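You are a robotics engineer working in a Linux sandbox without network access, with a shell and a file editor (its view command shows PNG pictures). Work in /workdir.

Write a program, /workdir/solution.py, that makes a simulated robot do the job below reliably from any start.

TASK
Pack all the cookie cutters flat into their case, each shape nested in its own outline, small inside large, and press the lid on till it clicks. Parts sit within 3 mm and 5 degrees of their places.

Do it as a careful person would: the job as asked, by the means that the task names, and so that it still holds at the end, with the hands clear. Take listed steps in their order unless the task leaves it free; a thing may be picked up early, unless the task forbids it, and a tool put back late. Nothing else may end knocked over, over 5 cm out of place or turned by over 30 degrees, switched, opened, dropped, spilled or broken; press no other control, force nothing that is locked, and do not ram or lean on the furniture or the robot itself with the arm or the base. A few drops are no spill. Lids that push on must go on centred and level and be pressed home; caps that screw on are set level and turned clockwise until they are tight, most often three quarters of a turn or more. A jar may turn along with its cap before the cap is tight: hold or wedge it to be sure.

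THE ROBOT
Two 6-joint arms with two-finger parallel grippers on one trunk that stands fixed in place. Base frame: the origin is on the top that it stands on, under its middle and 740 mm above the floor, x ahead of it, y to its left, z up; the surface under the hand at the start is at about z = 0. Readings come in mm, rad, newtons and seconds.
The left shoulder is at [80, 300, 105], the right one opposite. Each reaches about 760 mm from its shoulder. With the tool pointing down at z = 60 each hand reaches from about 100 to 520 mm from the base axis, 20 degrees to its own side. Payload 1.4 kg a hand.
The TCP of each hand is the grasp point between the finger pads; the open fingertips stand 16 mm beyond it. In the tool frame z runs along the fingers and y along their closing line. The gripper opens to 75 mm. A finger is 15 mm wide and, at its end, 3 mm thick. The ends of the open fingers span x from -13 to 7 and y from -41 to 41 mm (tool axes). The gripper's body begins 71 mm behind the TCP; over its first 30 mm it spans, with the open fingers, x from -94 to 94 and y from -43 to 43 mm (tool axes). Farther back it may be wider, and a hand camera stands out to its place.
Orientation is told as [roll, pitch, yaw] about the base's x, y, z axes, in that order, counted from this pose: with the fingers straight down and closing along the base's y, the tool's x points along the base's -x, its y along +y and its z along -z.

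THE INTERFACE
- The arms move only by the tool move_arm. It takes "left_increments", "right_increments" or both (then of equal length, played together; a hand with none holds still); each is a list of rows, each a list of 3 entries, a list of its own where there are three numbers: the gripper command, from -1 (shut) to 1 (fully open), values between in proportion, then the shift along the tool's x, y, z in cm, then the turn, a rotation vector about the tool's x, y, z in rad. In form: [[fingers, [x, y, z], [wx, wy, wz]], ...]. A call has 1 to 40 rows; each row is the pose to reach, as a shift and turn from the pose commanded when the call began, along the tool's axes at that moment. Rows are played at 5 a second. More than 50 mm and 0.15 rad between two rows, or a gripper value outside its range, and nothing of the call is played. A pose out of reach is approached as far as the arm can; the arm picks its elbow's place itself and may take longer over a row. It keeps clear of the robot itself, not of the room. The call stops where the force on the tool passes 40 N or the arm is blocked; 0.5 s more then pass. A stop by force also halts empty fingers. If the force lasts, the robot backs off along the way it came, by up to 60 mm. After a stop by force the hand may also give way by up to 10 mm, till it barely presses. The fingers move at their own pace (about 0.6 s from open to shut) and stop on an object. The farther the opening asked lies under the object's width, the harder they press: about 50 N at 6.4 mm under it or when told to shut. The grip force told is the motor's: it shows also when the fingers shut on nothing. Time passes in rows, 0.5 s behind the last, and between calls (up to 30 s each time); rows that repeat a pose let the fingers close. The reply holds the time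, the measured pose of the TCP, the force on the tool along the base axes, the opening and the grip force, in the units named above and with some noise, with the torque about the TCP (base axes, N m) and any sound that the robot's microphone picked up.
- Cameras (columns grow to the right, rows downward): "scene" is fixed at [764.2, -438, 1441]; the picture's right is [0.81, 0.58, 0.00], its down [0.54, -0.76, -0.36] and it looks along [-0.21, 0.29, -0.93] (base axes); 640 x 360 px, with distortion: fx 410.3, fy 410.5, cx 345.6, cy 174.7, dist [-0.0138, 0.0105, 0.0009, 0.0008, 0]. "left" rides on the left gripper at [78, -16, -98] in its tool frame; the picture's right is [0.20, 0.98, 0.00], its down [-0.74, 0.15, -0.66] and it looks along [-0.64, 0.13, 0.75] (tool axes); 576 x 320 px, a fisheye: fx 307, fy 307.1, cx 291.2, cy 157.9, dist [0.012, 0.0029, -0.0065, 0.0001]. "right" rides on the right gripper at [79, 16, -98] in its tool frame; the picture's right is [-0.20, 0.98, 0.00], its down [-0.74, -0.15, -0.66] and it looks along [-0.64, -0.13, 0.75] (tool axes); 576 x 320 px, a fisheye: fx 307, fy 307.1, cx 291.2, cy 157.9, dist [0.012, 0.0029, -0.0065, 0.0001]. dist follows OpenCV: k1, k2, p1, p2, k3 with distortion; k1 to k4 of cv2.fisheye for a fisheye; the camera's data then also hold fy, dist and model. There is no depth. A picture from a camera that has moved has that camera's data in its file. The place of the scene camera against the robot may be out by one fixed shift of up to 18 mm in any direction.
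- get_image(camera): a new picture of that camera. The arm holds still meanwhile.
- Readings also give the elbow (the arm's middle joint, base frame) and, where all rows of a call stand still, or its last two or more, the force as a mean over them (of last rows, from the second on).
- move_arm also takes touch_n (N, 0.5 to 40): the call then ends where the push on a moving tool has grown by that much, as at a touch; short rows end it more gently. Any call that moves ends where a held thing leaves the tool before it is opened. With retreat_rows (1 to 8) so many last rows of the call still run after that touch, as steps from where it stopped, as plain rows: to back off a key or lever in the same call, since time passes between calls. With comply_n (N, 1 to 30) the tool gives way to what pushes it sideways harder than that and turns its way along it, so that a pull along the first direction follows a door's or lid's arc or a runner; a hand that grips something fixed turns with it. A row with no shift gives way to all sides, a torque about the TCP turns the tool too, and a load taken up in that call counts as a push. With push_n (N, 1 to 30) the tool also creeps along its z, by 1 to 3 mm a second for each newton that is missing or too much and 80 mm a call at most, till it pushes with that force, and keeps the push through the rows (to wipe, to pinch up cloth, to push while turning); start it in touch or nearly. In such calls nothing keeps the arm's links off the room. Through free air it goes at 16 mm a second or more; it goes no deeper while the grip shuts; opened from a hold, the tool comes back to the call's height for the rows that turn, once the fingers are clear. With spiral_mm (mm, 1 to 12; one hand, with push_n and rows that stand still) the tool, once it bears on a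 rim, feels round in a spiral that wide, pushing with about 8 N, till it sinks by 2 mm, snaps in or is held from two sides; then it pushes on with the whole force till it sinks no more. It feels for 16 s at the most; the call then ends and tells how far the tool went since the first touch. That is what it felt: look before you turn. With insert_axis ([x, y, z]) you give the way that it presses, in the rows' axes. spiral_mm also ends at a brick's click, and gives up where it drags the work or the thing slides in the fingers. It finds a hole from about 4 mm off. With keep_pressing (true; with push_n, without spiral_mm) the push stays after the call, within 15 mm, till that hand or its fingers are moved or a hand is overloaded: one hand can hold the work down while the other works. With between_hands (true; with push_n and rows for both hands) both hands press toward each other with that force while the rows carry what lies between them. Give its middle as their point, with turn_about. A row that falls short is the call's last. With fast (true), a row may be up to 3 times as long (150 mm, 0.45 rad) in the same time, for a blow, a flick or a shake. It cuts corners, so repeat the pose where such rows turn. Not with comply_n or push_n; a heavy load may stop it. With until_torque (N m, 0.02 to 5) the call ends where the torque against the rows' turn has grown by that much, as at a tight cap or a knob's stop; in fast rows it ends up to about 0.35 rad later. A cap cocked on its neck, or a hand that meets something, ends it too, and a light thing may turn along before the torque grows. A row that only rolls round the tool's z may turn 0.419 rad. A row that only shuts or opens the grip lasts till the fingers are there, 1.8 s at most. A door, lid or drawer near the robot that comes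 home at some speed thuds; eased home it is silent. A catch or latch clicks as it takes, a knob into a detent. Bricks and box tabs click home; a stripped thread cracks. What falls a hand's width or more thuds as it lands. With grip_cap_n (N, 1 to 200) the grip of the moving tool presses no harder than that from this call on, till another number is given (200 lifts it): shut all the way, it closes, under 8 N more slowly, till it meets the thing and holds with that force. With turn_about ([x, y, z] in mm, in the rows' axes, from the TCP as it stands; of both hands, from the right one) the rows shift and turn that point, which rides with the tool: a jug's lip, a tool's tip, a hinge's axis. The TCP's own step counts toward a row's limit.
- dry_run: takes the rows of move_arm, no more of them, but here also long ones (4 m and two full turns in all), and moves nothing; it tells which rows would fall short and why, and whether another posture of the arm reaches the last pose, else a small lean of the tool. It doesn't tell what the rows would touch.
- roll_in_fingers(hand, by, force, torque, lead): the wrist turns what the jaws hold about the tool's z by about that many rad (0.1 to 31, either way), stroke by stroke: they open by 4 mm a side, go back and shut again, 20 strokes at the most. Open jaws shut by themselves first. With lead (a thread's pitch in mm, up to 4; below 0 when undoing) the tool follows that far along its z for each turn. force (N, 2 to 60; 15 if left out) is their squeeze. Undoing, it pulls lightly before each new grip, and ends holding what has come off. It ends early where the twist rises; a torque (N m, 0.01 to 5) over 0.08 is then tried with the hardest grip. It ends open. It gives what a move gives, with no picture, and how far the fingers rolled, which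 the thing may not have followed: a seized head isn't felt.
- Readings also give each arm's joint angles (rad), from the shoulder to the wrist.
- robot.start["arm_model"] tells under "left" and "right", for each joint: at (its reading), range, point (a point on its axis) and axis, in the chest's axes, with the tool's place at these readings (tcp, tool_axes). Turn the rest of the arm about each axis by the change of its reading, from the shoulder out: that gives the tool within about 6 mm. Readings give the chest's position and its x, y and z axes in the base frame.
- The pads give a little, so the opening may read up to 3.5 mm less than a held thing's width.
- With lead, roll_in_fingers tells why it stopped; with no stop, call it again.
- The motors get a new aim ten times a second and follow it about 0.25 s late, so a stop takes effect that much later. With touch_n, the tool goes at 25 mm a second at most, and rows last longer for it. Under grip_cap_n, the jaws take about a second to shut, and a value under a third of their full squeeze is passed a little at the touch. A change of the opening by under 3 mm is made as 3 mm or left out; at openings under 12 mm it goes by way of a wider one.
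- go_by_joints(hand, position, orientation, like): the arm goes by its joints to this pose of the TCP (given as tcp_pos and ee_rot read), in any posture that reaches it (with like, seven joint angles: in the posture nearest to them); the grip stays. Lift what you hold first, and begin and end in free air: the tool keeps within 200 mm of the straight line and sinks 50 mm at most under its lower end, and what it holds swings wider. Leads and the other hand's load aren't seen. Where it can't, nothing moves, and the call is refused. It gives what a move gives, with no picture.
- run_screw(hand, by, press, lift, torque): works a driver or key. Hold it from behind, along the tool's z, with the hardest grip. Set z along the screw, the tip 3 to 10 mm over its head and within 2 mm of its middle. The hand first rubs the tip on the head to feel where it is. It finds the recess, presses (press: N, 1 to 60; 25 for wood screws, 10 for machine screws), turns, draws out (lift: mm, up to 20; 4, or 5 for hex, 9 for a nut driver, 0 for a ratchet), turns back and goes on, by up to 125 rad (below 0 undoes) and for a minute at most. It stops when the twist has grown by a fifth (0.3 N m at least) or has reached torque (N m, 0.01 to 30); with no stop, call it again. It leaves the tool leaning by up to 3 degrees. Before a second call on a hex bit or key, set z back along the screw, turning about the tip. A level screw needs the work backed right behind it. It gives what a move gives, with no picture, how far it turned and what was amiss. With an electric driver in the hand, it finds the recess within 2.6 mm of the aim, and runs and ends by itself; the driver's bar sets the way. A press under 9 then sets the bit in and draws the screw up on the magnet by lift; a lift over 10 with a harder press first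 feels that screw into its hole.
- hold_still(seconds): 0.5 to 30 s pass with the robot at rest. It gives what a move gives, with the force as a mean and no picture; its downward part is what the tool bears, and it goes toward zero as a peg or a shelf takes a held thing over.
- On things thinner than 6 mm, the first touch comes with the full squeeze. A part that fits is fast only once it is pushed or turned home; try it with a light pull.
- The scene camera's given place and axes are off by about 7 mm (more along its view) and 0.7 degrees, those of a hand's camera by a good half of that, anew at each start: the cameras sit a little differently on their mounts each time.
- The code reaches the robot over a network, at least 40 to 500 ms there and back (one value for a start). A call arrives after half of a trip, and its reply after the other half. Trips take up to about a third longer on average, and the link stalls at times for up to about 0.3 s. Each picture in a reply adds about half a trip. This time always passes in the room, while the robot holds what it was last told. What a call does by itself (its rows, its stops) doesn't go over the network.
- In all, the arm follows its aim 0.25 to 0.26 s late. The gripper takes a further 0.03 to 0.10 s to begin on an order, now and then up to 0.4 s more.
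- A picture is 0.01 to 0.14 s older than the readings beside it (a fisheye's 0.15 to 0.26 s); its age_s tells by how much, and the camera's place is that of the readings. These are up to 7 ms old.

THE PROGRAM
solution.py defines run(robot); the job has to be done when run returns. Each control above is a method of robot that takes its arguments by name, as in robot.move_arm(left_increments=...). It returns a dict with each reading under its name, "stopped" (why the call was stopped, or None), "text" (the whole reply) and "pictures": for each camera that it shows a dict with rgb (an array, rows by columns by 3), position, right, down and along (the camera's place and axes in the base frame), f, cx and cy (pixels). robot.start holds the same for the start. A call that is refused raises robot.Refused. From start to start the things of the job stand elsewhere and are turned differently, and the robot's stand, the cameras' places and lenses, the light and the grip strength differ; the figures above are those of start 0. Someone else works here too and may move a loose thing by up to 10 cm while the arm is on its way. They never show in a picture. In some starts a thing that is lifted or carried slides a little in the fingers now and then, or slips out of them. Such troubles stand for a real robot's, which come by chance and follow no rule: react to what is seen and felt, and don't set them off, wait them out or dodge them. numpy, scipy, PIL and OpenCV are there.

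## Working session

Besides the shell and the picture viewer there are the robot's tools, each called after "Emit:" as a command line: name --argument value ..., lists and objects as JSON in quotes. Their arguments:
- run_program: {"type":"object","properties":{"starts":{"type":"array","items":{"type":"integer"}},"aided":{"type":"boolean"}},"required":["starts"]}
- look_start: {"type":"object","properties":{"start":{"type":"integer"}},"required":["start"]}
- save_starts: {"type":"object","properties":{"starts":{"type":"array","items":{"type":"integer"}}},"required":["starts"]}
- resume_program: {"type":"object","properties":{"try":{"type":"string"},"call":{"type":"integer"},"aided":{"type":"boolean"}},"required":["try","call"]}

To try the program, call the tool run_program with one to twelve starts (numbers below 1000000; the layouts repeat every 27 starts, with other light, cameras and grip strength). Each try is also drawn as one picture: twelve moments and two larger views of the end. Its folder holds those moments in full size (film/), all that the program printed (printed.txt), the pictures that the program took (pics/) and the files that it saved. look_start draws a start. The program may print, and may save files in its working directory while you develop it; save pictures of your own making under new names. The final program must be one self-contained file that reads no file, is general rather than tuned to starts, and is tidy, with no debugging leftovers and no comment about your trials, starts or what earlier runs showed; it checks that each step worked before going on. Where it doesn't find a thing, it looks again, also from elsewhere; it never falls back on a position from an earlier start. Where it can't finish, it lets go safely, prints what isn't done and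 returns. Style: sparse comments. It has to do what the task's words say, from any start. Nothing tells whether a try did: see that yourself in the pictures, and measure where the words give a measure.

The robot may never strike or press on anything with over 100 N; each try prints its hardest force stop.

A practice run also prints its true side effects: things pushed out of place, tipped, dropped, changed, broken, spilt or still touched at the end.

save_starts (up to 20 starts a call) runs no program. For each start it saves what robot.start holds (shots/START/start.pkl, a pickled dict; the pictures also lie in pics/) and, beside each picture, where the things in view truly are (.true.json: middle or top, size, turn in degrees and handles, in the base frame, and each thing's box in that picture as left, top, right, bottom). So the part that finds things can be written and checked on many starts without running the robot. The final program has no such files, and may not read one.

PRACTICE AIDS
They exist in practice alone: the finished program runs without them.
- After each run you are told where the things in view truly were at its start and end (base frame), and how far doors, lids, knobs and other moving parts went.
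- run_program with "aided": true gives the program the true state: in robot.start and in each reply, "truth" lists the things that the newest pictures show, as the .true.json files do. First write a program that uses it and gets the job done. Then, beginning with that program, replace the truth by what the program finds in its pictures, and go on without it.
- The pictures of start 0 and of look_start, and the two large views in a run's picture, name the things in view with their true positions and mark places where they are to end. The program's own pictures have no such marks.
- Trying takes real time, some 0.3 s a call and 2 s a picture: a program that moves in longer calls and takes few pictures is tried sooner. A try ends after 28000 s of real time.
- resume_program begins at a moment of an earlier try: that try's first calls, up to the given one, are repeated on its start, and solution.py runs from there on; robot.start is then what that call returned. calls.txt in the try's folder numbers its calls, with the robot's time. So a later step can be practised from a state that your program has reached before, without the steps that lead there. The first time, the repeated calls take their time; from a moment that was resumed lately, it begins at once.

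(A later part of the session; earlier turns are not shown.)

```bash
cd /workdir; cat src/62_plan.py
```

```text
# ---------------------------------------------------------------- what stands where

POLE = np.array([[15 - .28 * z, 0, z, 42 if z < 50 else 31] for z in range(0, 900, 20)])
PAD = pose((-2, 0, 12))
GRIP_HEIGHT = 14.


def hand_pose(x, y, z, yaw, tilt):
    """The tool with the middle of its pads at x, y, z, its fingers leaning toward the yaw."""
    return flat(x, y, yaw, z) @ pose(turn=(0, -tilt, 0)) @ DOWN @ inv(PAD)


@functools.lru_cache(None)
def spans(shape, level):
    """Where the pads can go on a cutter's outside, closing along y, and the width there."""
    P = outline_of(shape, level)
    P = (P + np.linspace(0, 1, 40)[:, None, None] * (np.roll(P, -1, 0) - P)).reshape(-1, 2)
    middle, first, count = {'star': (0, 0, 10), 'heart': (-2.55, PI / 4, 4),
                            'round': (0, 0, 24), 'square': (0, 0, 4)}[shape]
    found = []
    for yaw in first + np.arange(count) * 2 * PI / count:
        T = flat(0, middle, yaw)
        x, y = ((P - T[:2, 3]) @ T[:2, :2]).T
        y = y[np.abs(x) < 7.5]
        found.append((T @ flat(0, (y.max() + y.min()) / 2), y.max() - y.min()))
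    return found


@functools.lru_cache(None)
def hand_points(side, width):
    """Points on the hand in the tool's frame, each with the room that it wants."""
    rows = []
    for z in (16, 11, 6, 0, -7, -15, -26, -38, -50, -64):
        back, front, thick = (np.interp(-z, -FINGER[:, 0], FINGER[:, k]) for k in (1, 2, 3))
        rows += [(x, way * (width / 2 + y), z, 2.5 + max(-z, 0) / 16)
                 for x in np.linspace(back, front, 3 + (z < -20) * 2) for y in (0, thick + .8) for way in (-1, 1)]
    rows += [(x, y, z, 6) for x in np.linspace(-94, 15, 7) for y in np.linspace(-43, 43, 5) for z in (-71, -101)
             if abs(y) > 40 or x in (-94, 15)]
    aside = 17.5 if side == 'right' else -17.5
    return np.array(rows + [(86, aside, -107, 23), (55, aside / 2, -115, 18), (-44, 0, -130, 45), (-44, 0, -166, 45)])


class Grip:
    """A way to take a thing: its pose in the tool's frame before and after the fingers shut."""

    def __init__(self, cost, before, width, opening, after=None, run_up=0.):
        self.cost, self.width, self.opening = cost, width, min(opening, 75.)
        self.open, self.shut, self.back = before, before if after is None else after, pose((0, 0, -run_up))


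def best_first(grips):
    return sorted((grip for grip in grips if grip.cost < np.inf), key=lambda grip: grip.cost)[:30]


class Cutter:
    """A cutter; its shape is known once a hand's camera has seen it."""

    def __init__(self, level, place, shape=None):
        self.level, self.place, self.shape = level, place, shape

    @property
    def body(self):
        return cutter_body(self.shape, self.level)

    @property
    def outline(self):
        return outline_of(self.shape, self.level)

    @property
    def radius(self):
        return norm(self.outline).max() if self.shape else 39 - 4.5 * self.level

    def __str__(self):
        return f'{SIZES[self.level]} {self.shape or COLOURS[self.level]} cutter'


class Lid:
    shape, radius = 'lid', LID_HALF * 2 ** .5
    outline = np.vstack([square(LID_HALF) + s * (np.roll(square(LID_HALF), 1, 0) - square(LID_HALF)) for s in np.arange(8) / 8])

    def __init__(self, place):
        self.place, self.body = place, lid_body()

    def __str__(self):
        return 'lid'


class Table:
    """The things on the table. Packed cutters are told in the case's frame, from the innermost on."""

    def __init__(self):
        self.case = self.lid = self.top = None
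        self.loose, self.nests = [], {shape: [] for shape in POCKETS}
        self.shifts, self.trust = [], {'case': .35, 'lid': .35}

    def shift(self):
        """What is to be added to places in the scene picture."""
        return np.median(self.shifts, axis=0) if self.shifts else np.zeros(2)

    def covers(self, xy, margin=0., case=True):
        squares = [(self.lid, LID_HALF), (self.case if case else None, CASE_HALF)]
        covered = np.zeros(xy.shape[:-1], bool)
        for place, half in squares:
            if place is not None:
                covered |= np.abs((xy - place[:2, 3]) @ place[:2, :2]).max(-1) < half + margin
        return covered

    def update(self, top):
        """Takes in a scene picture; what it hides stays as it was."""
        self.top, shift = top, self.shift()
        for name, (place, share) in (('lid', top.lid), ('case', top.case)):
            known = getattr(self, name)
            if share > self.trust[name]:
                self.trust[name], place = min(share, .68), flat(*shift) @ place
                if known is None:
                    setattr(self, name, place)
                elif norm((place - known)[:2, 3]) > 28:
                    log('scene moves', name, share, place[:2, 3], known[:2, 3])  #D
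                    setattr(self, name, flat(*place[:2, 3], yaw_of(known) + wrap(yaw_of(place) - yaw_of(known), PI / 2)))
        spots = [(level, xy + shift) for level, xy in top.cutters(self.covers(GRID + shift, 12))]
        empty, kept = morph(top.bare, cv2.MORPH_ERODE, 30) & ~top.hidden, []
        for cutter in self.loose:
            at = cutter.place[:2, 3]
            same = [spot for spot in spots if spot[0] == cutter.level and norm(spot[1] - at) < 32]
            if same and not cutter.shape:
                cutter.place = flat(*same[0][1])
            spots = [spot for spot in spots if all(spot is not other for other in same)]
            if same or not empty[cell(at - shift)]:
                kept.append(cutter)
        self.loose = kept + [Cutter(level, flat(*xy)) for level, xy in spots]

    def add(self, thing, place):
        thing.place = place
        if thing.shape == 'lid':
            self.lid = place
        else:
            self.loose.append(thing)

    def remove(self, thing):
        if thing.shape == 'lid':
            self.lid = None
        else:
            self.loose.remove(thing)

    def missing(self, level):
        """The shapes of that size that are still to be packed."""
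        return [shape for shape, nest in self.nests.items()
                if (level < 3 or shape == 'round') and all(cutter.level != level for cutter in nest)]

    def seat(self, shape, turns=0):
        return flat(*POCKETS[shape], turns * 2 * PI / SYMMETRY[shape], CASE_FLOOR)

    def room(self, X, skip=()):
        """How far points stay from the table and from the things on it."""
        z = X[:, 2]
        discs = [(*c.place[:2, 3], c.radius, c.place[2, 3] + HEIGHT) for c in self.loose if c not in skip]
        discs += [(*(self.case @ nest[-1].place)[:2, 3], nest[-1].radius, CASE_FLOOR + HEIGHT)
                  for shape, nest in self.nests.items() if nest and shape not in skip]
        room = z + 1000 * ('table' in skip)
        if 'case' not in skip:
            out = np.abs(apply(inv(self.case), X)[:, :2]).max(1) - CASE_HALF
            room = np.min([room, np.maximum(np.abs(out + 1.5) - 1.5, z - CASE_RIM), np.maximum(out, z - CASE_RIDGE + 2)], 0)
        if self.lid is not None and 'lid' not in skip:
            out = np.abs(apply(inv(self.lid), X)[:, :2]).max(1) - LID_HALF
            room = np.minimum(room, np.maximum(out, z - self.lid[2, 3] - LID_TOP))
            if 'knob' not in skip:
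                discs.append((*self.lid[:2, 3], KNOB_RADIUS, self.lid[2, 3] + KNOB_TOP))
        if discs:
            x, y, radius, top = np.array(discs).T
            room = np.minimum(room, np.maximum(np.hypot(X[:, :1] - x, X[:, 1:2] - y) - radius, X[:, 2:] - top).min(1))
        return room


class Planner:
    """Rates poses of the working arm and finds ways between them."""

    TRAVEL_HEIGHT = 52.

    def __init__(self, arm, idle, table):
        self.arm, self.idle, self.table = arm, idle, table
        self.shunned = []
        self.carry()

    def carry(self, grasp=np.eye(4), outline=np.zeros((0, 2))):
        self.load = np.c_[apply(grasp, np.c_[outline, outline[:, 0] * 0]), outline[:, 0] * 0 + 5]

    def polar(self, xy):
        d = xy - self.arm.chain.base[:2]
        return np.arctan2(d[1], d[0]), norm(d)

    def points(self, T, width):
        P = np.vstack([hand_points(self.arm.side, round(width)), self.load])
        return apply(T, P[:, :3]), P[:, 3]

    def clear_of_robot(self, q, X, want):
        """How far the arm stays from the pole, the other arm and its own foot."""
        tall = np.vstack([POLE, self.idle.balls(self.idle.q)])
        P = np.vstack([np.c_[X, want][want > 4], self.arm.balls(q).reshape(7, 7, 4)[:, 2:4].reshape(-1, 4)])
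        tall = tall[norm(tall[:, :3] - X[0]) < 480]
        room = (norm(P[:, None, :3] - tall[:, :3]) - P[:, 3:] - tall[:, 3]).min(initial=99)
        off = X - self.arm.chain.base * [1, 1, 0]
        column = np.maximum(norm(off[:, :2]) - 45, X[:, 2] - 150)
        plate = np.maximum((np.abs(off[:, :2]) - [36, 100]).max(1), X[:, 2] - 20)
        return min(room, (np.minimum(column, plate) - want).min())

    def rate(self, T, width, skip=(), least=.04):
        """The cost of a pose of the tool: infinite where it is out of reach or the hand would touch something."""
        q = self.arm.angles(T)
        margin = self.arm.chain.margin(q)
        if margin < least:
            return np.inf
        X, want = self.points(T, width)
        hand = slice(len(X) - len(self.load))
        room = min((self.table.room(X[hand], skip) - want[hand]).min(), self.clear_of_robot(q, X, want))
        if room < 0:
            return np.inf
        stretch = ramp(FOREARM_BEND - q[2], -.7, -.2)
        failures = sum(norm(T[:3, 3] - S[:3, 3]) < 25 and gap(T, S)[1] < .35 for S in self.shunned)
        return 2 * ramp(-margin, -.25, 0) ** 2 + 3 * stretch ** 2 + 2 / (1 + room) + self.overhang(X) / 20 + 2 * failures

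    def overhang(self, X):
        """How far points stand out beyond the table's edge, where there may be a wall."""
        return self.table.top.overhang[cell(X[:, :2] - self.table.shift())].max()

    def lifted(self, q, rise):
        """Straight up. A stretched elbow stays as it is, and the hand leans a little instead."""
        chain, goal = self.arm.chain, raised(self.arm.tool(q), rise)
        if q[2] > FOREARM_BEND + .9:
            up = self.arm.angles(goal)
            if chain.margin(up) > .03:
                return up
        up = q.copy()
        for _ in range(2):
            miss = (inv(self.arm.tool(up)) @ goal)[:3, 3]
            up[[1, 3]] += np.linalg.lstsq(chain.jacobian(up)[:3, [1, 3]], miss, rcond=None)[0]
            up[3] = min(up[3], chain.high[3] - .02)
        return up

    def lowest(self, q):
        X, want = self.points(self.arm.tool(q), self.arm.width)
        return (X[:, 2] - np.maximum(want - 6, 0)).min()

    def climb(self, q):
        rise = self.TRAVEL_HEIGHT - self.lowest(q)
        return [q] + [self.lifted(q, h) for h in np.linspace(0, rise, int(rise / 12) + 2)[1:]] if rise > 2 else [q]

    def across(self, stops):
        """Joint angles that pass through the stops and stay level between them."""
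        path = []
        for a, b in zip(stops, stops[1:]):
            low = self.lowest(a), self.lowest(b)
            for s in np.linspace(0, 1, int(np.abs(b - a).max() / .1) + 2)[1:]:
                q = a + s * (b - a)
                path.append(self.lifted(q, low[0] + s * (low[1] - low[0]) - self.lowest(q)) if s < 1 else q)
        return path

    def routes(self, start, goal):
        """Clear ways up, across and down; those that keep over the table come first."""
        up, down, spare = self.climb(start), self.climb(goal)[::-1], []
        allowed = 10 + max(self.overhang(self.points(self.arm.tool(q), 75)[0]) for q in (start, goal))
        for between in itertools.chain([[]], self.detours(up[-1], down[0])):
            path, overhang = self.across([up[-1]] + between + [down[0]]), 0
            for q in path:
                X, want = self.points(self.arm.tool(q), 75)
                overhang = max(overhang, self.overhang(X))
                if self.arm.chain.margin(q) < 0 or self.clear_of_robot(q, X, want) < 0:
                    break
            else:
                if overhang < allowed:
                    yield up[1:] + path + down[1:]
                else:
                    spare.append((overhang, up[1:] + path + down[1:]))
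        yield from (path for _, path in sorted(spare, key=lambda way: way[0]))

    def detours(self, a, b):
        """Stops for ways that keep nearer to the arm's foot or farther from it."""
        base = self.arm.chain.base[:2]
        rolls = (0, 1.5, -1.5) if len(self.load) < 32 else np.arange(-7, 8) * .2
        for z, radius, roll in itertools.product((85, 130, 250), (240, 160, 130, 330), rolls):
            yield [self.arm.angles(hand_pose(*base + radius * unit_at(q[0]), z, q[0] + roll, 0)) for q in (a, b)]

    def viewpoints(self, target, rolls=(0, .8, -.8, 1.6, -1.6), heights=(70, 105, 150, 200)):
        """Poses from which the camera has a point in open view, the better ones first."""
        swing, found = self.polar(target[:2])[0], []
        for roll, tilt, z, gaze in itertools.product(rolls, (0, .25, .5, -.3), heights, (.47, .62)):
            T = hand_pose(0, 0, z, swing + roll, tilt)
            eye, ray = apply(T, self.arm.seat[:3, 3]), T[:3, :3] @ [-np.sin(gaze), 0, np.cos(gaze)]
            distance = (target[2] - eye[2]) / ray[2]
            T[:2, 3] += (target - eye - distance * ray)[:2]
            found.append((distance / 100 + 2 * max(gaze + tilt - .5, 0) + .4 * abs(roll) + abs(tilt), T))
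        found = [(cost + self.rate(T, 75), T) for cost, T in found]
        return [T for cost, T in sorted(found, key=lambda f: f[0]) if cost < np.inf]

    def grasps(self, cutter, place, skip, tilts):
        """The cost of each grip of a cutter that stands at a place, at each tilt of the hand."""
        return np.array([[self.rate(place @ T @ hand_pose(0, 0, GRIP_HEIGHT, 0, tilt), min(width + 14, 75), skip)
                          for tilt in tilts] for T, width in spans(cutter.shape, cutter.level)])

    def picks(self, cutter, place):
        """Grips across a cutter, the best first. Those that do not suit its pocket cost over 50."""
        tilts = np.array([-.6, -.45, -.3, -.15, 0, .15, .3, .42, .54, .64, .72, .79])
        in_pocket = norm((place - self.table.case @ self.table.seat(cutter.shape))[:2, 3]) < 6
        pick = self.grasps(cutter, place, [cutter] + [cutter.shape] * int(in_pocket), tilts) + 2 * np.abs(tilts)
        put = self.grasps(cutter, self.table.case @ self.table.seat(cutter.shape), [cutter, cutter.shape], tilts)
        put += np.where(np.abs(tilts + .02) < .45, 3 * np.abs(tilts + .1), np.inf)
        kinds = len(put) // SYMMETRY[cutter.shape]
        cost = pick + np.minimum([put[k % kinds::kinds].min(0) for k in range(len(put))], 50)
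        found = []
        for k, j in np.argwhere(np.isfinite(cost)):
            T, width = spans(cutter.shape, cutter.level)[k]
            found.append(Grip(cost[k, j], inv(T @ hand_pose(0, 0, GRIP_HEIGHT, 0, tilts[j])), width, width + 16))
        return best_first(found)

    def pinches(self, cutter):
        """Grips on the near wall of a far cutter, with one finger above the other; they tip it up."""
        P, found, opening = cutter.outline, [], 21.
        swing = self.polar(cutter.place[:2, 3])[0]
        for a, b in zip(P, np.roll(P, -1, 0)):
            wall = flat(*(a + b) / 2, np.arctan2(*(b - a)[::-1]) + PI / 2)
            if abs(wrap(yaw_of(cutter.place @ wall) - swing)) > .9:
                continue
            for tilt, side, roll in itertools.product(np.arange(.5, 1.2, .05), (-1, 1), (0, .25)):
                T = pose(turn=(0, -tilt, 0)) @ DOWN @ flat(0, 0, side * (PI / 2 - roll))
                tips = apply(T, [(-1, way * opening / 2, 16) for way in (-1, 1)])
                T = wall @ pose((1.5, 0, 5.5 + 5 * roll) - tips[tips[:, 2].argmin()]) @ T
                cost = self.rate(cutter.place @ T, opening, [cutter]) + 8 * tilt + 4 * roll
                shut = inv(wall @ pose((1, 0, HEIGHT + 3)) @ DOWN @ flat(0, 0, side * PI / 2))
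                found.append(Grip(cost, inv(T), WALL, opening, shut, 14.))
        return best_first(found)

    def knob_grips(self, place):
        swing, found = self.polar(place[:2, 3])[0], []
        for roll, tilt in itertools.product(np.arange(-4, 5) * .3, (0, .15, .3, .42, .52, .62)):
            T = hand_pose(*place[:2, 3], place[2, 3] + KNOB_TOP - 14, swing + roll, tilt)
            cost = self.rate(T, 60, ['knob']) + 4 * tilt + .3 * abs(roll)
            found.append(Grip(cost, inv(T) @ place, 2 * KNOB_RADIUS, 60))
        return best_first(found)

    def drags(self, place):
        """Strokes of the shut fingers on the lid's top that bring it nearer, the best first."""
        base, (swing, reach), found = self.arm.chain.base[:2], self.polar(place[:2, 3]), []
        spot = min(apply(place, np.c_[Lid.outline * .72, Lid.outline[:, 0] * 0])[:, :2], key=lambda xy: norm(xy - base))
        inner = morph(self.table.top.top, cv2.MORPH_ERODE, 40)
        for turn, goal in itertools.product(np.arange(-6, 7) * .07, (reach - 60, min(reach - 60, 595))):
            shifts = np.linspace(0, 1, 7)[:, None] * (base + goal * unit_at(swing + turn) - place[:2, 3])
            swept = (apply(place, np.c_[Lid.outline, Lid.outline[:, 0] * 0])[:, :2] + shifts[1:, None]).reshape(-1, 2)
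            room = self.table.room(np.c_[swept, swept[:, 0] * 0], ['lid', 'table']).min()
            if room > 5 and inner[cell(swept[-32:] - self.table.shift())].all():
                found.append((60 / room + 3 * abs(turn) + goal / 50, spot + shifts))
        strokes = []
        for cost, line in sorted(found, key=lambda f: f[0])[:6]:
            for tilt, roll in itertools.product(np.arange(.3, 1.3, .1), (-1.5, -1.1, 1.1, 1.5)):
                poses = [flat(*xy, self.polar(xy)[0], LID_TOP + 3) @ pose(turn=(0, -tilt, 0)) @ DOWN
                         @ flat(0, 0, roll, -16) for xy in line]
                worst = max(self.rate(T, 0, ['lid']) for T in poses[:1])
                worst += max(self.rate(T, 0, ['lid']) for T in poses[1:]) if worst < np.inf else 0
                strokes.append((cost + worst + 3 * tilt, poses))
        return [poses for cost, poses in sorted(strokes, key=lambda s: s[0]) if cost < np.inf]
```

```bash
cd /workdir; cat src/70_hand.py
```

```text
# ---------------------------------------------------------------- seeing and handling

ROUGH = (8, 8, 6, 4, 3, 2, 2)


class Worker:
    """One arm at work, with what it knows of the table. The other arm stays folded."""

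    def __init__(self, robot):
        self.robot, self.table = robot, Table()
        self.arm, self.idle = Arm(robot, 'left'), Arm(robot, 'right')
        self.held = self.sight = self.plan = self.goal = None
        self.tips_seen = False

    @property
    def grasp(self):
        """The held thing in the tool's frame; sight has it in the camera's."""
        return self.arm.mount() @ self.sight

    def survey(self, picture=None):
        picture = picture or self.robot.get_image(camera='scene')['pictures']['scene']
        balls = np.vstack([POLE] + [arm.balls(arm.q) for arm in (self.arm, self.idle)])
        self.table.update(TopView(View(picture), balls))
        log('survey', ' '.join(f'{c.level}{(c.shape or "")[:2]}' for c in self.table.loose), self.table.shift())  #D

    def fold(self, arm, radius):
        arm.anchor()
        goal = hand_pose(*arm.chain.base[:2] + (radius, 0), 100, 0, 0)
        if not arm.follow([arm.angles(blend(arm.tool(), goal, s)) for s in np.linspace(0, 1, 6)[1:]]):
            print(f'The {arm.side} arm did not fold all the way.')

    def prepare(self):
        """Folds both arms out of the view, chooses the one nearer to the case and calibrates it there."""
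        table = self.table
        self.survey(self.robot.start['pictures']['scene'])
        for radius in (210, 170):
            for arm in (self.arm, self.idle):
                self.fold(arm, radius)
            self.survey()
            if table.case is not None:
                break
        else:
            raise Trouble('the case was not found')
        self.arm, self.idle = sorted((self.arm, self.idle), key=lambda arm: norm(arm.chain.base - table.case[:3, 3]))
        self.plan = Planner(self.arm, self.idle, table)
        self.fold(self.idle, 175)
        told = table.case[:2, 3]
        self.find_case(fresh=True)
        for roll in (1.3, -1.3):
            if self.go_to_first(self.plan.viewpoints(apply(table.case, (0, 0, CASE_FLOOR)), [roll], [85, 110])):
                self.see_case(self.look(), wide=True)
        table.shifts.append(table.case[:2, 3] - told)
        for place in [cutter.place for cutter in table.loose] + [table.lid] * (table.lid is not None):
            place[:2, 3] += table.shift()
        self.survey()

    def move(self, path, **options):
        if not self.arm.follow(path, **options):
            raise Trouble('the arm was stopped')

    def climb(self):
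        path = self.plan.climb(self.arm.q)[1:]
        if path:
            self.move(path, step=18)
        if not self.arm.sure:
            self.arm.anchor()

    def way_to(self, q, onward=()):
        """A clear way to the joint angles that the robot has agreed to, or None."""
        if not self.arm.sure:
            self.climb()
        self.goal = self.arm.tool(([q] + list(onward))[-1])
        for path in itertools.islice(self.plan.routes(self.arm.q, q), 12):
            objection = self.arm.objection(path + list(onward))
            if objection != 'way':
                return None if objection else path
        return None

    def go_to_first(self, poses):
        for T in poses[:16]:
            path = self.way_to(self.arm.angles(T))
            if path:
                self.move(path)
                return True
        return False

    def go_and_look(self, target, attempt, **options):
        """Takes a picture of a point, from a different side at each attempt."""
        rolls = [(0, .8, -.8, 1.6, -1.6), (.8, 1.6), (-.8, -1.6), (0,)][attempt % 4]
        if self.held is None:
            self.arm.opening = 75.
        if not (self.go_to_first(self.plan.viewpoints(target, rolls, **options))
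                or self.go_to_first(self.plan.viewpoints(target))):
            log('no viewpoint', target)  #D
        return self.look()

    def look(self):
        view = self.arm.look()
        if not self.tips_seen and self.held is None and self.arm.width > 45:
            self.tips_seen = self.arm.find_fingertips(view)
            log('tips', self.tips_seen, self.arm.state[9:12])  #D
        return view

    def contents(self, case):
        return [(cutter.body, case @ cutter.place) for nest in self.table.nests.values() for cutter in nest[-1:]]

    def load_in_view(self):
        return [] if self.held is None else [(self.held.body, self.sight)]

    def see_case(self, view, wide=False, fresh=False):
        """The case in the camera's frame, or None."""
        body, start = case_body(), inv(self.arm.camera()) @ self.table.case

        def fit_from(T, reach):
            T = view.slide(body, T, reach, self.load_in_view() + self.contents(T)) if reach else T
            return view.fit(body, T, (15, 15, 15, .08, .08, .1), ROUGH, self.load_in_view() + self.contents(T))

        fit = fit_from(start, 0)
        if fresh or not fit.good(.62, 60):
            turns = np.arange(4) * PI / 2 if wide else [0]
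            fits = [fit_from(start @ flat(0, 0, turn + more), 80 if wide else 40)
                    for turn in turns for more in ((0, .14, -.14) if wide else [0])]
            fit = max(fits + [fit], key=lambda f: f.share * (f.count > 50))
        log('case', fit.share, fit.count, twist(inv(start) @ fit.place) * [1, 1, 1, 1e3, 1e3, 1e3], quiet=True)  #D
        if not fit.good(.5, 50):
            return None
        self.table.case, self.table.trust['case'] = self.arm.learn('case', fit, fresh), .68
        return fit.place

    def find_case(self, fresh=False):
        for attempt in range(5):
            view = self.go_and_look(apply(self.table.case, (0, 0, CASE_FLOOR)), attempt, heights=(110, 150))
            if self.see_case(view, True, fresh) is not None:
                return
            self.survey()
        raise Trouble('the case was not found')

    def spot_cutter(self, view, level, near, radius, foot=0.):
        """The cutter of that size that shows around a point, or None. The table takes note of it."""
        table, camera = self.table, self.arm.camera()
        shapes = table.missing(level)
        guesses = view.guess_cutters(camera, level, shapes, near, radius, foot, lambda xy: table.covers(xy, 6, foot == 0))
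        fits = [(view.fit(cutter_body(shape, level), inv(camera) @ place, (8, 8, 5, .04, .04, .2)), shape)
                for shape, place in guesses[:6]]
        log('spot', level, near, [(s, round(f.share, 2), f.count) for f, s in fits])  #D
        fit, shape = max(fits, key=lambda f: f[0].share * (f[0].count > 30), default=(None, None))
        if fit is None or not fit.good(.72):
            return None
        cutter = Cutter(level, None, shape)
        self.note(cutter, fit, fresh=True)
        for old in [c for c in table.loose if c.level == level]:
            if old.shape == shape or norm((old.place - cutter.place)[:2, 3]) < 32:
                table.loose.remove(old)
                if not old.shape:
                    table.shifts.append(table.shift() + (cutter.place - old.place)[:2, 3])
        table.loose.append(cutter)
        return cutter

    def note(self, cutter, fit, fresh=False):
        place = self.arm.camera() @ fit.place
        if abs(place[2, 3]) < 5 + 10 * fresh and tilt_of(place) < .08 and not self.table.covers(place[:2, 3]):
            self.arm.learn('thing', fit, fresh)
            place = self.arm.camera() @ fit.place
        cutter.place = levelled(place, place[2, 3]) if tilt_of(place) < .06 else place

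    def see_again(self, cutter):
        view, back = self.look(), inv(self.arm.camera())
        others = self.contents(back @ self.table.case) + [(case_body(), back @ self.table.case)]
        for slide in (False, True):
            start = view.slide(cutter.body, back @ cutter.place, 30) if slide else back @ cutter.place
            fit = view.fit(cutter.body, start, (8, 8, 6, .04, .04, .1), ROUGH, others)
            log('again', fit.share, fit.count, twist(inv(back @ cutter.place) @ fit.place) * [1, 1, 1, 1e3, 1e3, 1e3], quiet=True)  #D
            if fit.good(.7):
                return self.note(cutter, fit)
        trouble, cutter.shape = Trouble(f'the {cutter} is not where it was'), None
        raise trouble

    def see_held(self, view, case=None, known=True):
        """Measures how the thing sits in the fingers. A faint picture does not overrule a known pose."""
        body, start = self.held.body, self.sight
        others = [] if case is None else self.contents(case) + [(case_body(), case)]
        fit = view.fit(body, start, (4, 4, 4, .08, .08, .1), ROUGH, others)
        if not fit.good(.78):
            pad = inv(self.arm.mount()) @ PAD
            starts = [view.slide(body, pad @ pose(turn=(0, turn, 0)) @ inv(pad) @ start, 30)
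                      for turn in (0, .2, -.2, .4, -.4)]
            fit = max([view.fit(body, T, (8, 8, 8, .2, .2, .2), ROUGH, others) for T in starts] + [fit],
                      key=lambda f: f.share * (f.count > 30))
            steady = view.fit(body, start, (.1, .1, .1, .002, .002, .002), (2, 2), others)
            log('steady', steady.share, fit.share, quiet=True)  #D
            if known and steady.share > max(fit.share - .17, .3):
                return
        log('held', fit.share, fit.count, twist(inv(start) @ fit.place) * [1, 1, 1, 1e3, 1e3, 1e3], quiet=True)  #D
        if not fit.good(.55):
            raise Trouble(f'the {self.held} does not show in the fingers')
        self.sight = fit.place

    def take(self, thing, grip):
        """Shuts the fingers on a thing, lifts it and looks how it sits."""
        arm = self.arm
        arm.grip(0, grip_cap_n=40. if thing.shape == 'lid' else 18.)
        log('take', str(thing), grip.width, arm.width)  #D
        if not grip.width - 7 < arm.width < grip.width + 5:
            arm.grip(grip.opening)
            raise Trouble(f'the fingers missed the {thing}')
        self.held, self.sight, self.held_width = thing, inv(arm.mount()) @ grip.shut, arm.width
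        self.plan.carry(grip.shut, thing.outline)
        self.table.remove(thing)
        self.climb()
        self.see_held(self.look(), known=False)
        self.plan.carry(self.grasp, thing.outline)

    def let_go(self, rise=34.):
        arm, self.held = self.arm, None
        self.plan.carry()
        arm.grip(arm.width + 14)
        self.move([self.plan.lifted(arm.q, rise * s) for s in (.3, .6, 1)], step=12)

    def pick(self, thing, grips, see):
        """Takes a thing with the first of the grips that has a clear way; see measures its place anew."""
        arm, plan = self.arm, self.plan
        for grip in grips:
            goal = arm.angles(thing.place @ inv(grip.open) @ grip.back)
            path = self.way_to(plan.lifted(goal, 34), [goal])
            if path:
                break
        else:
            raise Trouble(f'there is no clear way to the {thing}')
        log('pick', str(thing), thing.place[:3, 3], 'cost', grip.cost, 'q', goal * 1000)  #D
        arm.opening = grip.opening
        self.move(path)
        see(thing)
        goal = arm.angles(thing.place @ inv(grip.open) @ grip.back)
        if arm.chain.margin(goal) < .01 or norm((arm.tool() - arm.tool(goal))[:2, 3]) > 30:
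            raise Trouble(f'the {thing} is not where it was')
        if norm((arm.tool() - arm.tool(goal))[:2, 3]) > 8:
            self.move([plan.lifted(goal, 34)], step=12)
        self.move([plan.lifted(goal, rise) for rise in (28, 19, 10, 0)], step=12)
        see(thing)
        if grip.back[2, 3]:
            self.move([arm.angles(thing.place @ inv(grip.open))], step=6, free=False)
        tolerance = np.array([2, 2, 1.2, .05, .05, 1 if thing.shape in ('round', 'lid') else .06])
        log('at grasp', arm.miss(grip.open, thing.place) * [1, 1, 1, 1e3, 1e3, 1e3])  #D
        arm.trim(grip.open, thing.place, tolerance)
        log('at grasp', arm.miss(grip.open, thing.place) * [1, 1, 1, 1e3, 1e3, 1e3])  #D
        if norm(arm.miss(grip.open, thing.place) / tolerance) > 3:
            raise Trouble(f'the fingers did not get down beside the {thing}')
        self.take(thing, grip)

    def free_places(self, radius):
        """Spots of bare table in easy reach, with room for a thing of that radius."""
        table, base = self.table, self.arm.chain.base[:2]
        xy = base + np.vstack([circle(r, int(r / 6)) for r in range(240, 540, 35)])
        inner = morph(table.top.top, cv2.MORPH_ERODE, 2 * radius + 40)
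        xy = xy[inner[cell(xy - table.shift())] & (norm(xy) > radius + 110) & (xy[:, 0] > base[0])]
        room = table.room(np.c_[xy, np.zeros(len(xy))], ['table']) - radius
        return xy[room > 18], room[room > 18]

    def set_aside(self, handy):
        """Stands the held thing on a free spot, if possible in a pose that is handy for the next grip."""
        arm, plan, thing = self.arm, self.plan, self.held
        now, options = arm.tool() @ self.grasp, []
        xy, room = self.free_places(thing.radius)
        costs = 40 / room + norm(xy - now[:2, 3]) / 200 + np.abs(norm(xy - arm.chain.base[:2]) - 380) / 100
        for k in np.argsort(costs)[:24]:
            for yaw in np.arange(12) * PI / 6:
                place = flat(*xy[k], yaw)
                options.append((costs[k] + plan.rate(place @ inv(self.grasp), arm.width + 14), place))
        places = [place for cost, place in sorted(options, key=lambda o: o[0]) if cost < np.inf]
        plan.carry()
        best = list(itertools.islice(filter(handy, places[:24]), 1))
        plan.carry(self.grasp, thing.outline)
        for place in best + places[:12]:
            path = self.way_to(plan.lifted(arm.angles(place @ inv(self.grasp)), 36))
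            if path:
                break
        else:
            raise Trouble(f'there is no free spot for the {thing}')
        log('aside', place[:2, 3], len(best))  #D
        self.move(path)
        self.see_held(self.look())
        goal = arm.angles(place @ inv(self.grasp))
        self.move([plan.lifted(goal, rise) for rise in (20, 10, 0)], step=10, free=False)
        log('put down', arm.miss(self.grasp, place) * [1, 1, 1, 1e3, 1e3, 1e3])  #D
        self.table.add(thing, levelled(arm.tool() @ self.grasp))
        self.let_go()
```

```bash
cd /workdir; cat src/75_pack.py src/80_lid.py dev/harness.py dev/m1.py dev/m2.py dev/m3.py dev/build.sh dev/calls.py
```

```text
class Packer(Worker):
    """Packs the cutters from the smallest on, each larger one lowered over those in its pocket."""

    def see_nest(self, view, case, cutters):
        """Measures packed cutters against the case; False if one does not show."""
        for cutter in cutters:
            start = case @ cutter.place
            hiding = self.load_in_view() + [(c.body, case @ c.place) for c in self.table.nests[cutter.shape] if c is not cutter]
            fit = view.fit(cutter.body, start, (3, 3, .3, .008, .008, .08), others=hiding)
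            steady = view.fit(cutter.body, start, (.1, .1, .1, .002, .002, .002), (2, 2), hiding)
            log('  nest', cutter.level, fit.share, steady.share, fit.count, twist(inv(self.table.seat(cutter.shape)) @ inv(case) @ fit.place) * [1, 1, 1, 1e3, 1e3, 1e3], quiet=True)  #D
            if fit.good(min(max(steady.share + .17, .5), .75), 20):
                cutter.place = levelled(inv(case) @ fit.place, CASE_FLOOR)
            elif not steady.good(.25, 10):
                return False
        return True

    def see_pocket(self, seat, over_nest):
        """Where the held cutter has to go: on its seat, or else round the one that stands there."""
        view, cutter = self.look(), self.held
        case = self.see_case(view)
        self.see_held(view, case)
        if case is None:
            raise Trouble('the case is not where it was')
        if over_nest:
            inner = self.table.nests[cutter.shape][-1]
            if not self.see_nest(view, case, [inner]):
                raise Trouble(f'the {inner} does not show in its pocket')
            turn = wrap(yaw_of(inner.place) - yaw_of(seat), 2 * PI / SYMMETRY[cutter.shape])
            seat = flat(*inner.place[:2, 3], yaw_of(seat) + turn, CASE_FLOOR)
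        goal = self.arm.camera() @ case @ seat
        if cutter.shape == 'round':
            goal = goal @ flat(0, 0, yaw_of(inv(goal) @ self.arm.tool() @ self.grasp))
        return goal

    def tolerance(self):
        return np.array([.55, .55, 1.6, .032, .032, 1 if self.held.shape == 'round' else .022])

    def line_up(self, seat, over_nest, height):
        """Holds the cutter that high right over its goal."""
        arm, tolerance = self.arm, self.tolerance()
        threaded = bool(self.table.nests[self.held.shape]) and not over_nest
        for attempt in range(8):
            goal = raised(self.see_pocket(seat, over_nest), height)
            miss = arm.miss(self.grasp, goal)
            log('line up', height, miss * [1, 1, 1, 1e3, 1e3, 1e3], norm(miss / tolerance))  #D
            if norm(miss / tolerance / [1, 1, 1, 2, 2, 1]) < 1.2 + .15 * attempt:
                return goal
            if self.plan.rate(goal @ inv(self.grasp), arm.width, [self.held.shape], 0) == np.inf:
                raise Trouble(f'the {self.held} sits too badly in the fingers')
            if not threaded and (norm(miss[:2]) > 5 or miss[2] > 8 or norm(miss[3:]) > .08):
                self.move([arm.angles(raised(goal, 2.5) @ inv(self.grasp))], step=8)
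            arm.trim(self.grasp, goal, tolerance, 4 + int(miss[2] / 6))
        raise Trouble(f'the {self.held} could not be lined up')

    def pass_rim(self, seat, over_nest, rim):
        """Lowers the held cutter past a rim of that height."""
        arm, tolerance = self.arm, self.tolerance() * [.9, .9, .75, 1.7, 1.7, 1.4]
        for _ in range(4):
            goal = raised(self.line_up(seat, over_nest, rim + 3.5), -7.5)
            arm.edge_toward(self.grasp, goal, tolerance, 8)
            if arm.miss(self.grasp, goal)[2] > 1.8:
                arm.trim(self.grasp, goal, tolerance, 2)
            miss = arm.miss(self.grasp, self.see_pocket(seat, over_nest))
            log('passed', rim, miss * [1, 1, 1, 1e3, 1e3, 1e3])  #D
            if miss[2] + 20 * norm(miss[3:5]) < rim - .5 and norm(miss[:2]) < 1.8:
                return
        raise Trouble(f'the {self.held} does not go in')

    def insert(self):
        """Sets the held cutter into its pocket. False if this grip does not allow it."""
        arm, plan, table, cutter = self.arm, self.plan, self.table, self.held
        seats = [table.seat(cutter.shape, k) for k in range(SYMMETRY[cutter.shape])]
        costs = [plan.rate(table.case @ seat @ inv(self.grasp), arm.width + 14, [cutter.shape]) for seat in seats]
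        if min(costs) == np.inf or tilt_of(self.grasp @ DOWN) > .5 or arm.width < 15:
            return False
        seat = seats[np.argmin(costs)]
        if not self.go_to_first([raised(table.case @ seat, HEIGHT + 13) @ inv(self.grasp)]):
            return False
        if table.nests[cutter.shape]:
            self.pass_rim(seat, True, HEIGHT)
        try:
            self.pass_rim(seat, False, CASE_RIDGE - CASE_FLOOR)
        except Trouble as trouble:
            log('low trouble', trouble)  #D
            miss = arm.miss(self.grasp, table.case @ seat)
            if arm.width < self.held_width - 12 or norm(miss[:2]) > 3 or miss[2] > 12:
                raise
        cutter.place = levelled(inv(table.case) @ arm.tool() @ self.grasp, CASE_FLOOR)
        table.nests[cutter.shape].append(cutter)
        self.let_go()
        self.check_nest(cutter)
        return True

    def off_seat(self, cutter):
        """The cutter's distance and turn from its seat, as a share of what is allowed."""
        off = inv(self.table.seat(cutter.shape)) @ cutter.place
        turn = wrap(yaw_of(off), 2 * PI / SYMMETRY[cutter.shape]) * (cutter.shape != 'round')
        return max(norm(off[:3, 3]) / 3, abs(turn) / np.radians(5), tilt_of(off) / np.radians(5))

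    def check_nest(self, cutter):
        """Looks at the cutter just packed; if it sits badly, it counts as loose again."""
        table = self.table
        nest = table.nests[cutter.shape]
        for attempt in range(3):
            view = self.go_and_look(apply(table.case, cutter.place[:3, 3]), attempt) if attempt else self.look()
            case = self.see_case(view)
            if case is None:
                continue
            others = [(c.body, case @ c.place) for c in nest[:-1]] + [(case_body(), case)]
            lying, free = (view.fit(cutter.body, case @ cutter.place, spread, others=others)
                           for spread in ((3, 3, .4, .008, .008, .08), (4, 4, 4, .1, .1, .1)))
            log('CHECK', str(cutter), lying.share, free.share, twist(inv(case @ table.seat(cutter.shape)) @ lying.place)[:2], twist(inv(case @ table.seat(cutter.shape)) @ free.place) * [1, 1, 1, 1e3, 1e3, 1e3])  #D
            if lying.good(max(.62, free.share - .12)):
                cutter.place = levelled(inv(case) @ lying.place, CASE_FLOOR)
                self.see_nest(view, case, nest[:-1])
                log('  inner', np.array([self.off_seat(c) * 3 for c in nest]))  #D
                if self.off_seat(cutter) < .75:
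                    return
                break
            if free.good(.75) and attempt:
                cutter.place = inv(case) @ free.place
                if self.off_seat(cutter) < .75:
                    cutter.place = levelled(cutter.place, CASE_FLOOR)
                    return
                break
        table.add(nest.pop(), table.case @ cutter.place)
        raise Trouble(f'the {cutter} is not on its seat')

    def find_cutter(self, spot):
        """Looks for the cutter that the table has at a spot."""
        near = spot.place[:2, 3]
        foot = CASE_FLOOR if self.table.covers(near) else 0.
        for attempt in range(3):
            view = self.go_and_look(np.r_[near, foot + HEIGHT / 2], attempt)
            cutter = self.spot_cutter(view, spot.level, near, 40 + 40 * attempt, foot)
            if cutter:
                return cutter
        self.table.remove(spot)
        raise Trouble(f'the {spot} is not where it seemed to be')

    def pack_one(self, level):
        plan, table = self.plan, self.table
        if self.held is None:
            spots = [c for c in table.loose if c.level == level]
            if not spots:
                raise Trouble(f'a {SIZES[level]} cutter was not found')
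            cutter = min(spots, key=lambda c: abs(plan.polar(c.place[:2, 3])[1] - 330) - 1000 * bool(c.shape))
            if not cutter.shape:
                cutter = self.find_cutter(cutter)
            self.pick(cutter, plan.picks(cutter, cutter.place) or plan.pinches(cutter), self.see_again)
        if self.insert():
            self.survey()
        else:
            cutter = self.held
            self.set_aside(lambda place: any(grip.cost < 50 for grip in plan.picks(cutter, place)))

    def recover(self):
        """Gets back to a known state after a trouble."""
        arm, table = self.arm, self.table
        if self.held is not None and arm.width < self.held_width - 12:
            table.add(Cutter(self.held.level, None), levelled(arm.tool() @ self.grasp))
            self.held = None
            self.plan.carry()
        self.climb()
        self.survey()

    def pack_cutters(self):
        troubles = 0
        for level in (3, 2, 1, 0):
            while self.table.missing(level):
                try:
                    self.pack_one(level)
                except Trouble as trouble:
                    print(f'Trying again: {trouble}.')
                    log('TROUBLE', trouble)  #D
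                    troubles += 1
                    if troubles > 7:
                        raise
                    self.recover()


class Closer(Packer):
    """Fetches the lid and presses it on."""

    def see_lid(self, lid, view=None, wide=False):
        view = view or self.look()
        back = inv(self.arm.camera())
        start, others = back @ lid.place, [(case_body(), back @ self.table.case)]
        fit = view.fit(lid.body, start, (15, 15, 4, .03, .03, .1), ROUGH, others)
        if wide or not fit.good(.7, 50):
            starts = [view.slide(lid.body, start @ flat(0, 0, turn), 60, others) for turn in np.arange(-5, 6) * .14]
            fit = max([view.fit(lid.body, T, (25, 25, 15, .08, .08, .1), ROUGH, others) for T in starts] + [fit],
                      key=lambda f: f.count)
        log('lid', fit.share, fit.count, twist(inv(start) @ fit.place) * [1, 1, 1, 1e3, 1e3, 1e3])  #D
        if not fit.good(.55, 50):
            raise Trouble('the lid is not where it was')
        self.arm.learn('thing', fit, wide)
        self.table.add(lid, levelled(self.arm.camera() @ fit.place))

    def find_lid(self):
        lid = Lid(self.table.lid)
        self.see_lid(lid, self.go_and_look(lid.place[:3, 3] + LID_TOP * UP, 0, heights=(110, 150, 200)), True)
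        return lid

    def draw_in(self, lid):
        arm, plan = self.arm, self.plan
        for stroke in plan.drags(lid.place)[:8]:
            line = [arm.angles(T) for T in stroke]
            path = self.way_to(plan.lifted(line[0], 30))
            if path:
                break
        else:
            raise Trouble('the lid is out of reach')
        log('drag', stroke[0][:3, 3], stroke[-1][:3, 3], line[0] * 1000)  #D
        arm.opening = 0.
        self.move(path + [plan.lifted(line[0], 15), line[0]], step=30)
        self.move([arm.pressed(line[0], 6)], step=14, free=False)
        log('pressed', arm.tool()[:3, 3], (arm.aim - arm.q) * 1000, (arm.pressed(line[0], 6) - line[0]) * 1000)  #D
        self.move([arm.pressed(q, 6) for q in line[1:]], step=14, free=False)
        log('dragged', arm.tool()[:3, 3], (arm.aim - arm.q) * 1000)  #D
        self.table.lid = pose(np.r_[(arm.tool() - stroke[0])[:2, 3], 0]) @ lid.place
        self.move([arm.q, plan.lifted(arm.q, 45)], step=18, free=False)
        self.survey()

    def fetch_lid(self):
        """Ends with the lid held by an upright hand."""
        plan = self.plan
        for _ in range(7):
            lid = self.find_lid()
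            grips = plan.knob_grips(lid.place)
            if not grips:
                self.draw_in(lid)
                continue
            self.pick(lid, grips, self.see_lid)
            if tilt_of(self.grasp @ DOWN) < .36:
                return
            self.set_aside(lambda place: any(tilt_of(grip.open @ DOWN) < .2 for grip in plan.knob_grips(place)[:1]))
        raise Trouble('the lid could not be brought near')

    def sight_case(self, seat):
        """The held lid hides the case, so this looks at it from either side."""
        arm, plan = self.arm, self.plan
        arm.loosen()
        over, seen = raised(seat, 16) @ inv(self.grasp), 0
        for side in (1, -1):
            shifts = [np.r_[distance * unit_at(side * angle), 0] for distance in (190, 160, 220) for angle in (1.4, 1.1, 1.7, .7)]
            poses = [pose(levelled(over @ DOWN)[:3, :3] @ (shift * [-1, 1, 1])) @ over for shift in shifts]
            if self.go_to_first([T for T in poses if plan.rate(T, arm.width) < 4]):
                view = self.look()
                self.see_held(view)
                seen += self.see_case(view) is not None
        if not seen:
            raise Trouble('the case is not where it was')

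    def seat_lid(self, corner):
        """Hooks a lowered corner of the lid over the case, draws it against the walls and levels the lid."""
        arm, plan, table = self.arm, self.plan, self.table
        turns = [flat(0, 0, k * PI / 2, CASE_RIM) for k in range(4)]
        turn = min(turns, key=lambda T: plan.rate(table.case @ T @ inv(self.grasp), arm.width))
        self.sight_case(table.case @ turn)
        seat, way = table.case @ turn, np.r_[unit_at(PI / 4 + corner * PI / 2), 0]

        def lid_at(out, height, lean):
            return seat @ pose(out * way + height * UP, lean * np.cross(UP, way))

        if not self.go_to_first([lid_at(9, 20, .06) @ inv(self.grasp)]):
            raise Trouble('there is no clear way to the case')
        self.see_held(self.look())
        self.move([arm.angles(lid_at(9, 6, .06) @ inv(self.grasp))], step=8)
        tolerance = np.array([1.2, 1.2, 1, .012, .012, .006])
        for goal in (lid_at(9, 1.5, .06), lid_at(2, 1.5, .06)):
            arm.trim(self.grasp, goal, tolerance)
            log('seat', arm.miss(self.grasp, goal) * [1, 1, 1, 1e3, 1e3, 1e3])  #D
        for goal in (lid_at(-4, 1, .06), lid_at(-4, -3, .03), lid_at(-2, -8, 0)):
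            self.move([arm.angles(goal @ inv(self.grasp))], step=4, free=False)
            log('seat', arm.miss(self.grasp, seat) * [1, 1, 1, 1e3, 1e3, 1e3])  #D
        return seat

    def press_lid(self, seat):
        arm = self.arm
        rest = arm.angles(raised(seat, -8) @ inv(self.grasp))
        for turn in (0, .03, -.03, 0):
            arm.play(arm.spaced([arm.aim, arm.pressed(rest + [0, 0, 0, 0, 0, turn], 5)], 6, False) + [arm.pressed(rest + [0, 0, 0, 0, 0, turn], 5)])
            log('wiggle', arm.miss(self.grasp, seat) * [1, 1, 1, 1e3, 1e3, 1e3])  #D
        rest = arm.q
        for force in (12, 18, 24, 30, 36):
            done = arm.play(arm.spaced([arm.aim, arm.pressed(rest, force)], 8, False) + [arm.pressed(rest, force)] * 2)
            log('press', force, arm.miss(self.grasp, seat) * [1, 1, 1, 1e3, 1e3, 1e3])  #D
            if not done or 'click' in arm.reply['text']:
                break
        arm.play(arm.spaced([arm.aim, arm.q], 12, False))

    def close(self):
        self.fetch_lid()
        self.press_lid(self.seat_lid(0))
        self.look()
        self.let_go(50)
        self.look()



import pickle, time, traceback
LOG=[]; LIMIT=900
class Spy:
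    def __init__(s,robot): s.r=robot; s.start=robot.start; s.Refused=robot.Refused
    def __getattr__(s,name):
        def f(**kw):
            t=time.time()
            if len(LOG)>LIMIT: raise RuntimeError('call limit')
            try: r=getattr(s.r,name)(**kw)
            except s.Refused as e: LOG.append(dict(call=name,kw=kw,refused=str(e))); raise
            k=dict(r)
            if 'pictures' in k: k['pictures']={c:dict(p,rgb=cv2.imencode('.png',np.asarray(p['rgb']))[1]) for c,p in k['pictures'].items()}
            LOG.append(dict(call=name,kw=kw,r=k,dt=time.time()-t))
            if name=='get_image': log('#%d'%len(LOG),kw['camera'])
            return r
        return f
def run(robot):
    t=time.time()
    try: dev_main(Spy(robot))
    except Exception: log(traceback.format_exc()); print(traceback.format_exc()[-200:])
    finally:
        print('calls',len(LOG),'real',round(time.time()-t))
        if True:
            pickle.dump((robot.start,LOG),open('log.pkl','wb')); open('log.txt','w').write('\n'.join(LINES))
LIMIT=900
def dev_main(robot):
    P=Closer(robot)
    P.prepare(); P.pack_cutters(); log('PACKED',len(LOG)); P.close()
LIMIT=150
def dev_main(robot):
    P=Closer(robot)
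    P.prepare(); P.close()
LIMIT=170
def dev_main(robot):
    P=Closer(robot); P.prepare(); arm,plan=P.arm,P.plan
    if plan.polar(P.table.lid[:2,3])[1]<600:
        for k in range(3):
            try: return P.close()
            except Trouble as t: log('TROUBLE',t); P.survey(); P.go_and_look(P.table.case[:3,3],0); P.survey()
        return
    def truth(): return np.array([t['centre'][:2]+[t['yaw']] for t in arm.reply['truth'] if 'lid' in t['name']][0])
    lid=P.find_lid()
    for tilt,roll,op,F in((.3,0,0,6),(.3,0,0,12),(.5,0,0,10),(.5,0,30,10),(.4,-1.5,0,12),(.8,-1.5,0,12),(.8,-1.5,0,20),(1.1,-1.5,0,12),(.7,-.7,0,12),(.7,1.5,0,12),(.15,0,0,10),(.15,-1.5,0,10)):
        sw,r=plan.polar(lid.place[:2,3]); base=arm.chain.base[:2]
        def at(rr): return flat(*base+rr*unit_at(sw),sw,LID_TOP+1+2*tilt)@pose(turn=(0,-tilt,0))@DOWN@flat(0,0,roll,-16)
        A,B=at(r-70),at(r-90)
        if plan.rate(A,op,['lid'])==np.inf: log('skip',tilt,roll); continue
        a,b=arm.angles(A),arm.angles(B); arm.opening=op
        P.move(P.way_to(plan.lifted(a,30))+[plan.lifted(a,15),a],step=30)
        P.move([arm.pressed(a,F)],step=14,free=False); t0=truth(); p0=arm.tool()[:3,3]; f0=arm.reply[arm.side+'_force']
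        pull=lambda q:q-.7*F*arm.chain.jacobian(q)[:3].T@(arm.chain.forward(q)[:3,:3].T@np.r_[unit_at(sw),0])/arm.STIFFNESS
        P.move([pull(arm.pressed(b,F))],step=10,free=False); t1=truth(); p1=arm.tool()[:3,3]; f1=arm.reply[arm.side+'_force']
        P.move([2*arm.pressed(a,F)-pull(arm.pressed(a,F))],step=10,free=False); t2=truth(); p2=arm.tool()[:3,3]
        log('DRAG',tilt,roll,op,F,'in: hand',p1-p0,'lid',t1-t0,'out: hand',p2-p1,'lid',t2-t1,f0,f1)
        P.move([arm.q,plan.lifted(arm.q,45)],step=18,free=False)
        lid.place=pose(np.r_[(truth()-t0)[:2],0])@lid.place; P.table.lid=lid.place
#!/bin/bash
cd /workdir; cat src/[0-9]*.py > dev/sol.py; cp dev/sol.py solution.py
[ -n "$1" ] && cat "$@" >> solution.py
python3 -m py_compile solution.py
from replay import *
import sys,re
run,a,b=sys.argv[1],int(sys.argv[2]),int(sys.argv[3]); pat=sys.argv[4] if len(sys.argv)>4 else 'lid'
R=Replay(run)
for n in range(a,min(b,len(R.L))+1):
    e=R.L[n-1]; r=e.get('r',{}); side='left' if any(k.startswith('left') for k in e['kw']) or e['kw'].get('hand')=='left' else 'right'
    tr=[(t['name'][-4:],t['centre'],t['yaw'],t.get('tilt')) for t in r.get('truth',[]) if re.search(pat,t['name'])]
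    if e['call'] in('get_image','dry_run'): print(n,e['call'],e['kw'].get('camera','')); continue
    extra=[l for l in r['text'].split('\n') if not re.match(r'(time_s|left_|right_|chest|\w+ joints allow)',l) and l.strip()]
    print(n,r[side+'_tcp_pos'],r[side+'_ee_rot'],'F',r[side+'_force'],r[side+'_finger_gap'],re.sub(r"[\[\]()',]|\.0\b",'',str(tr)),*extra)
```

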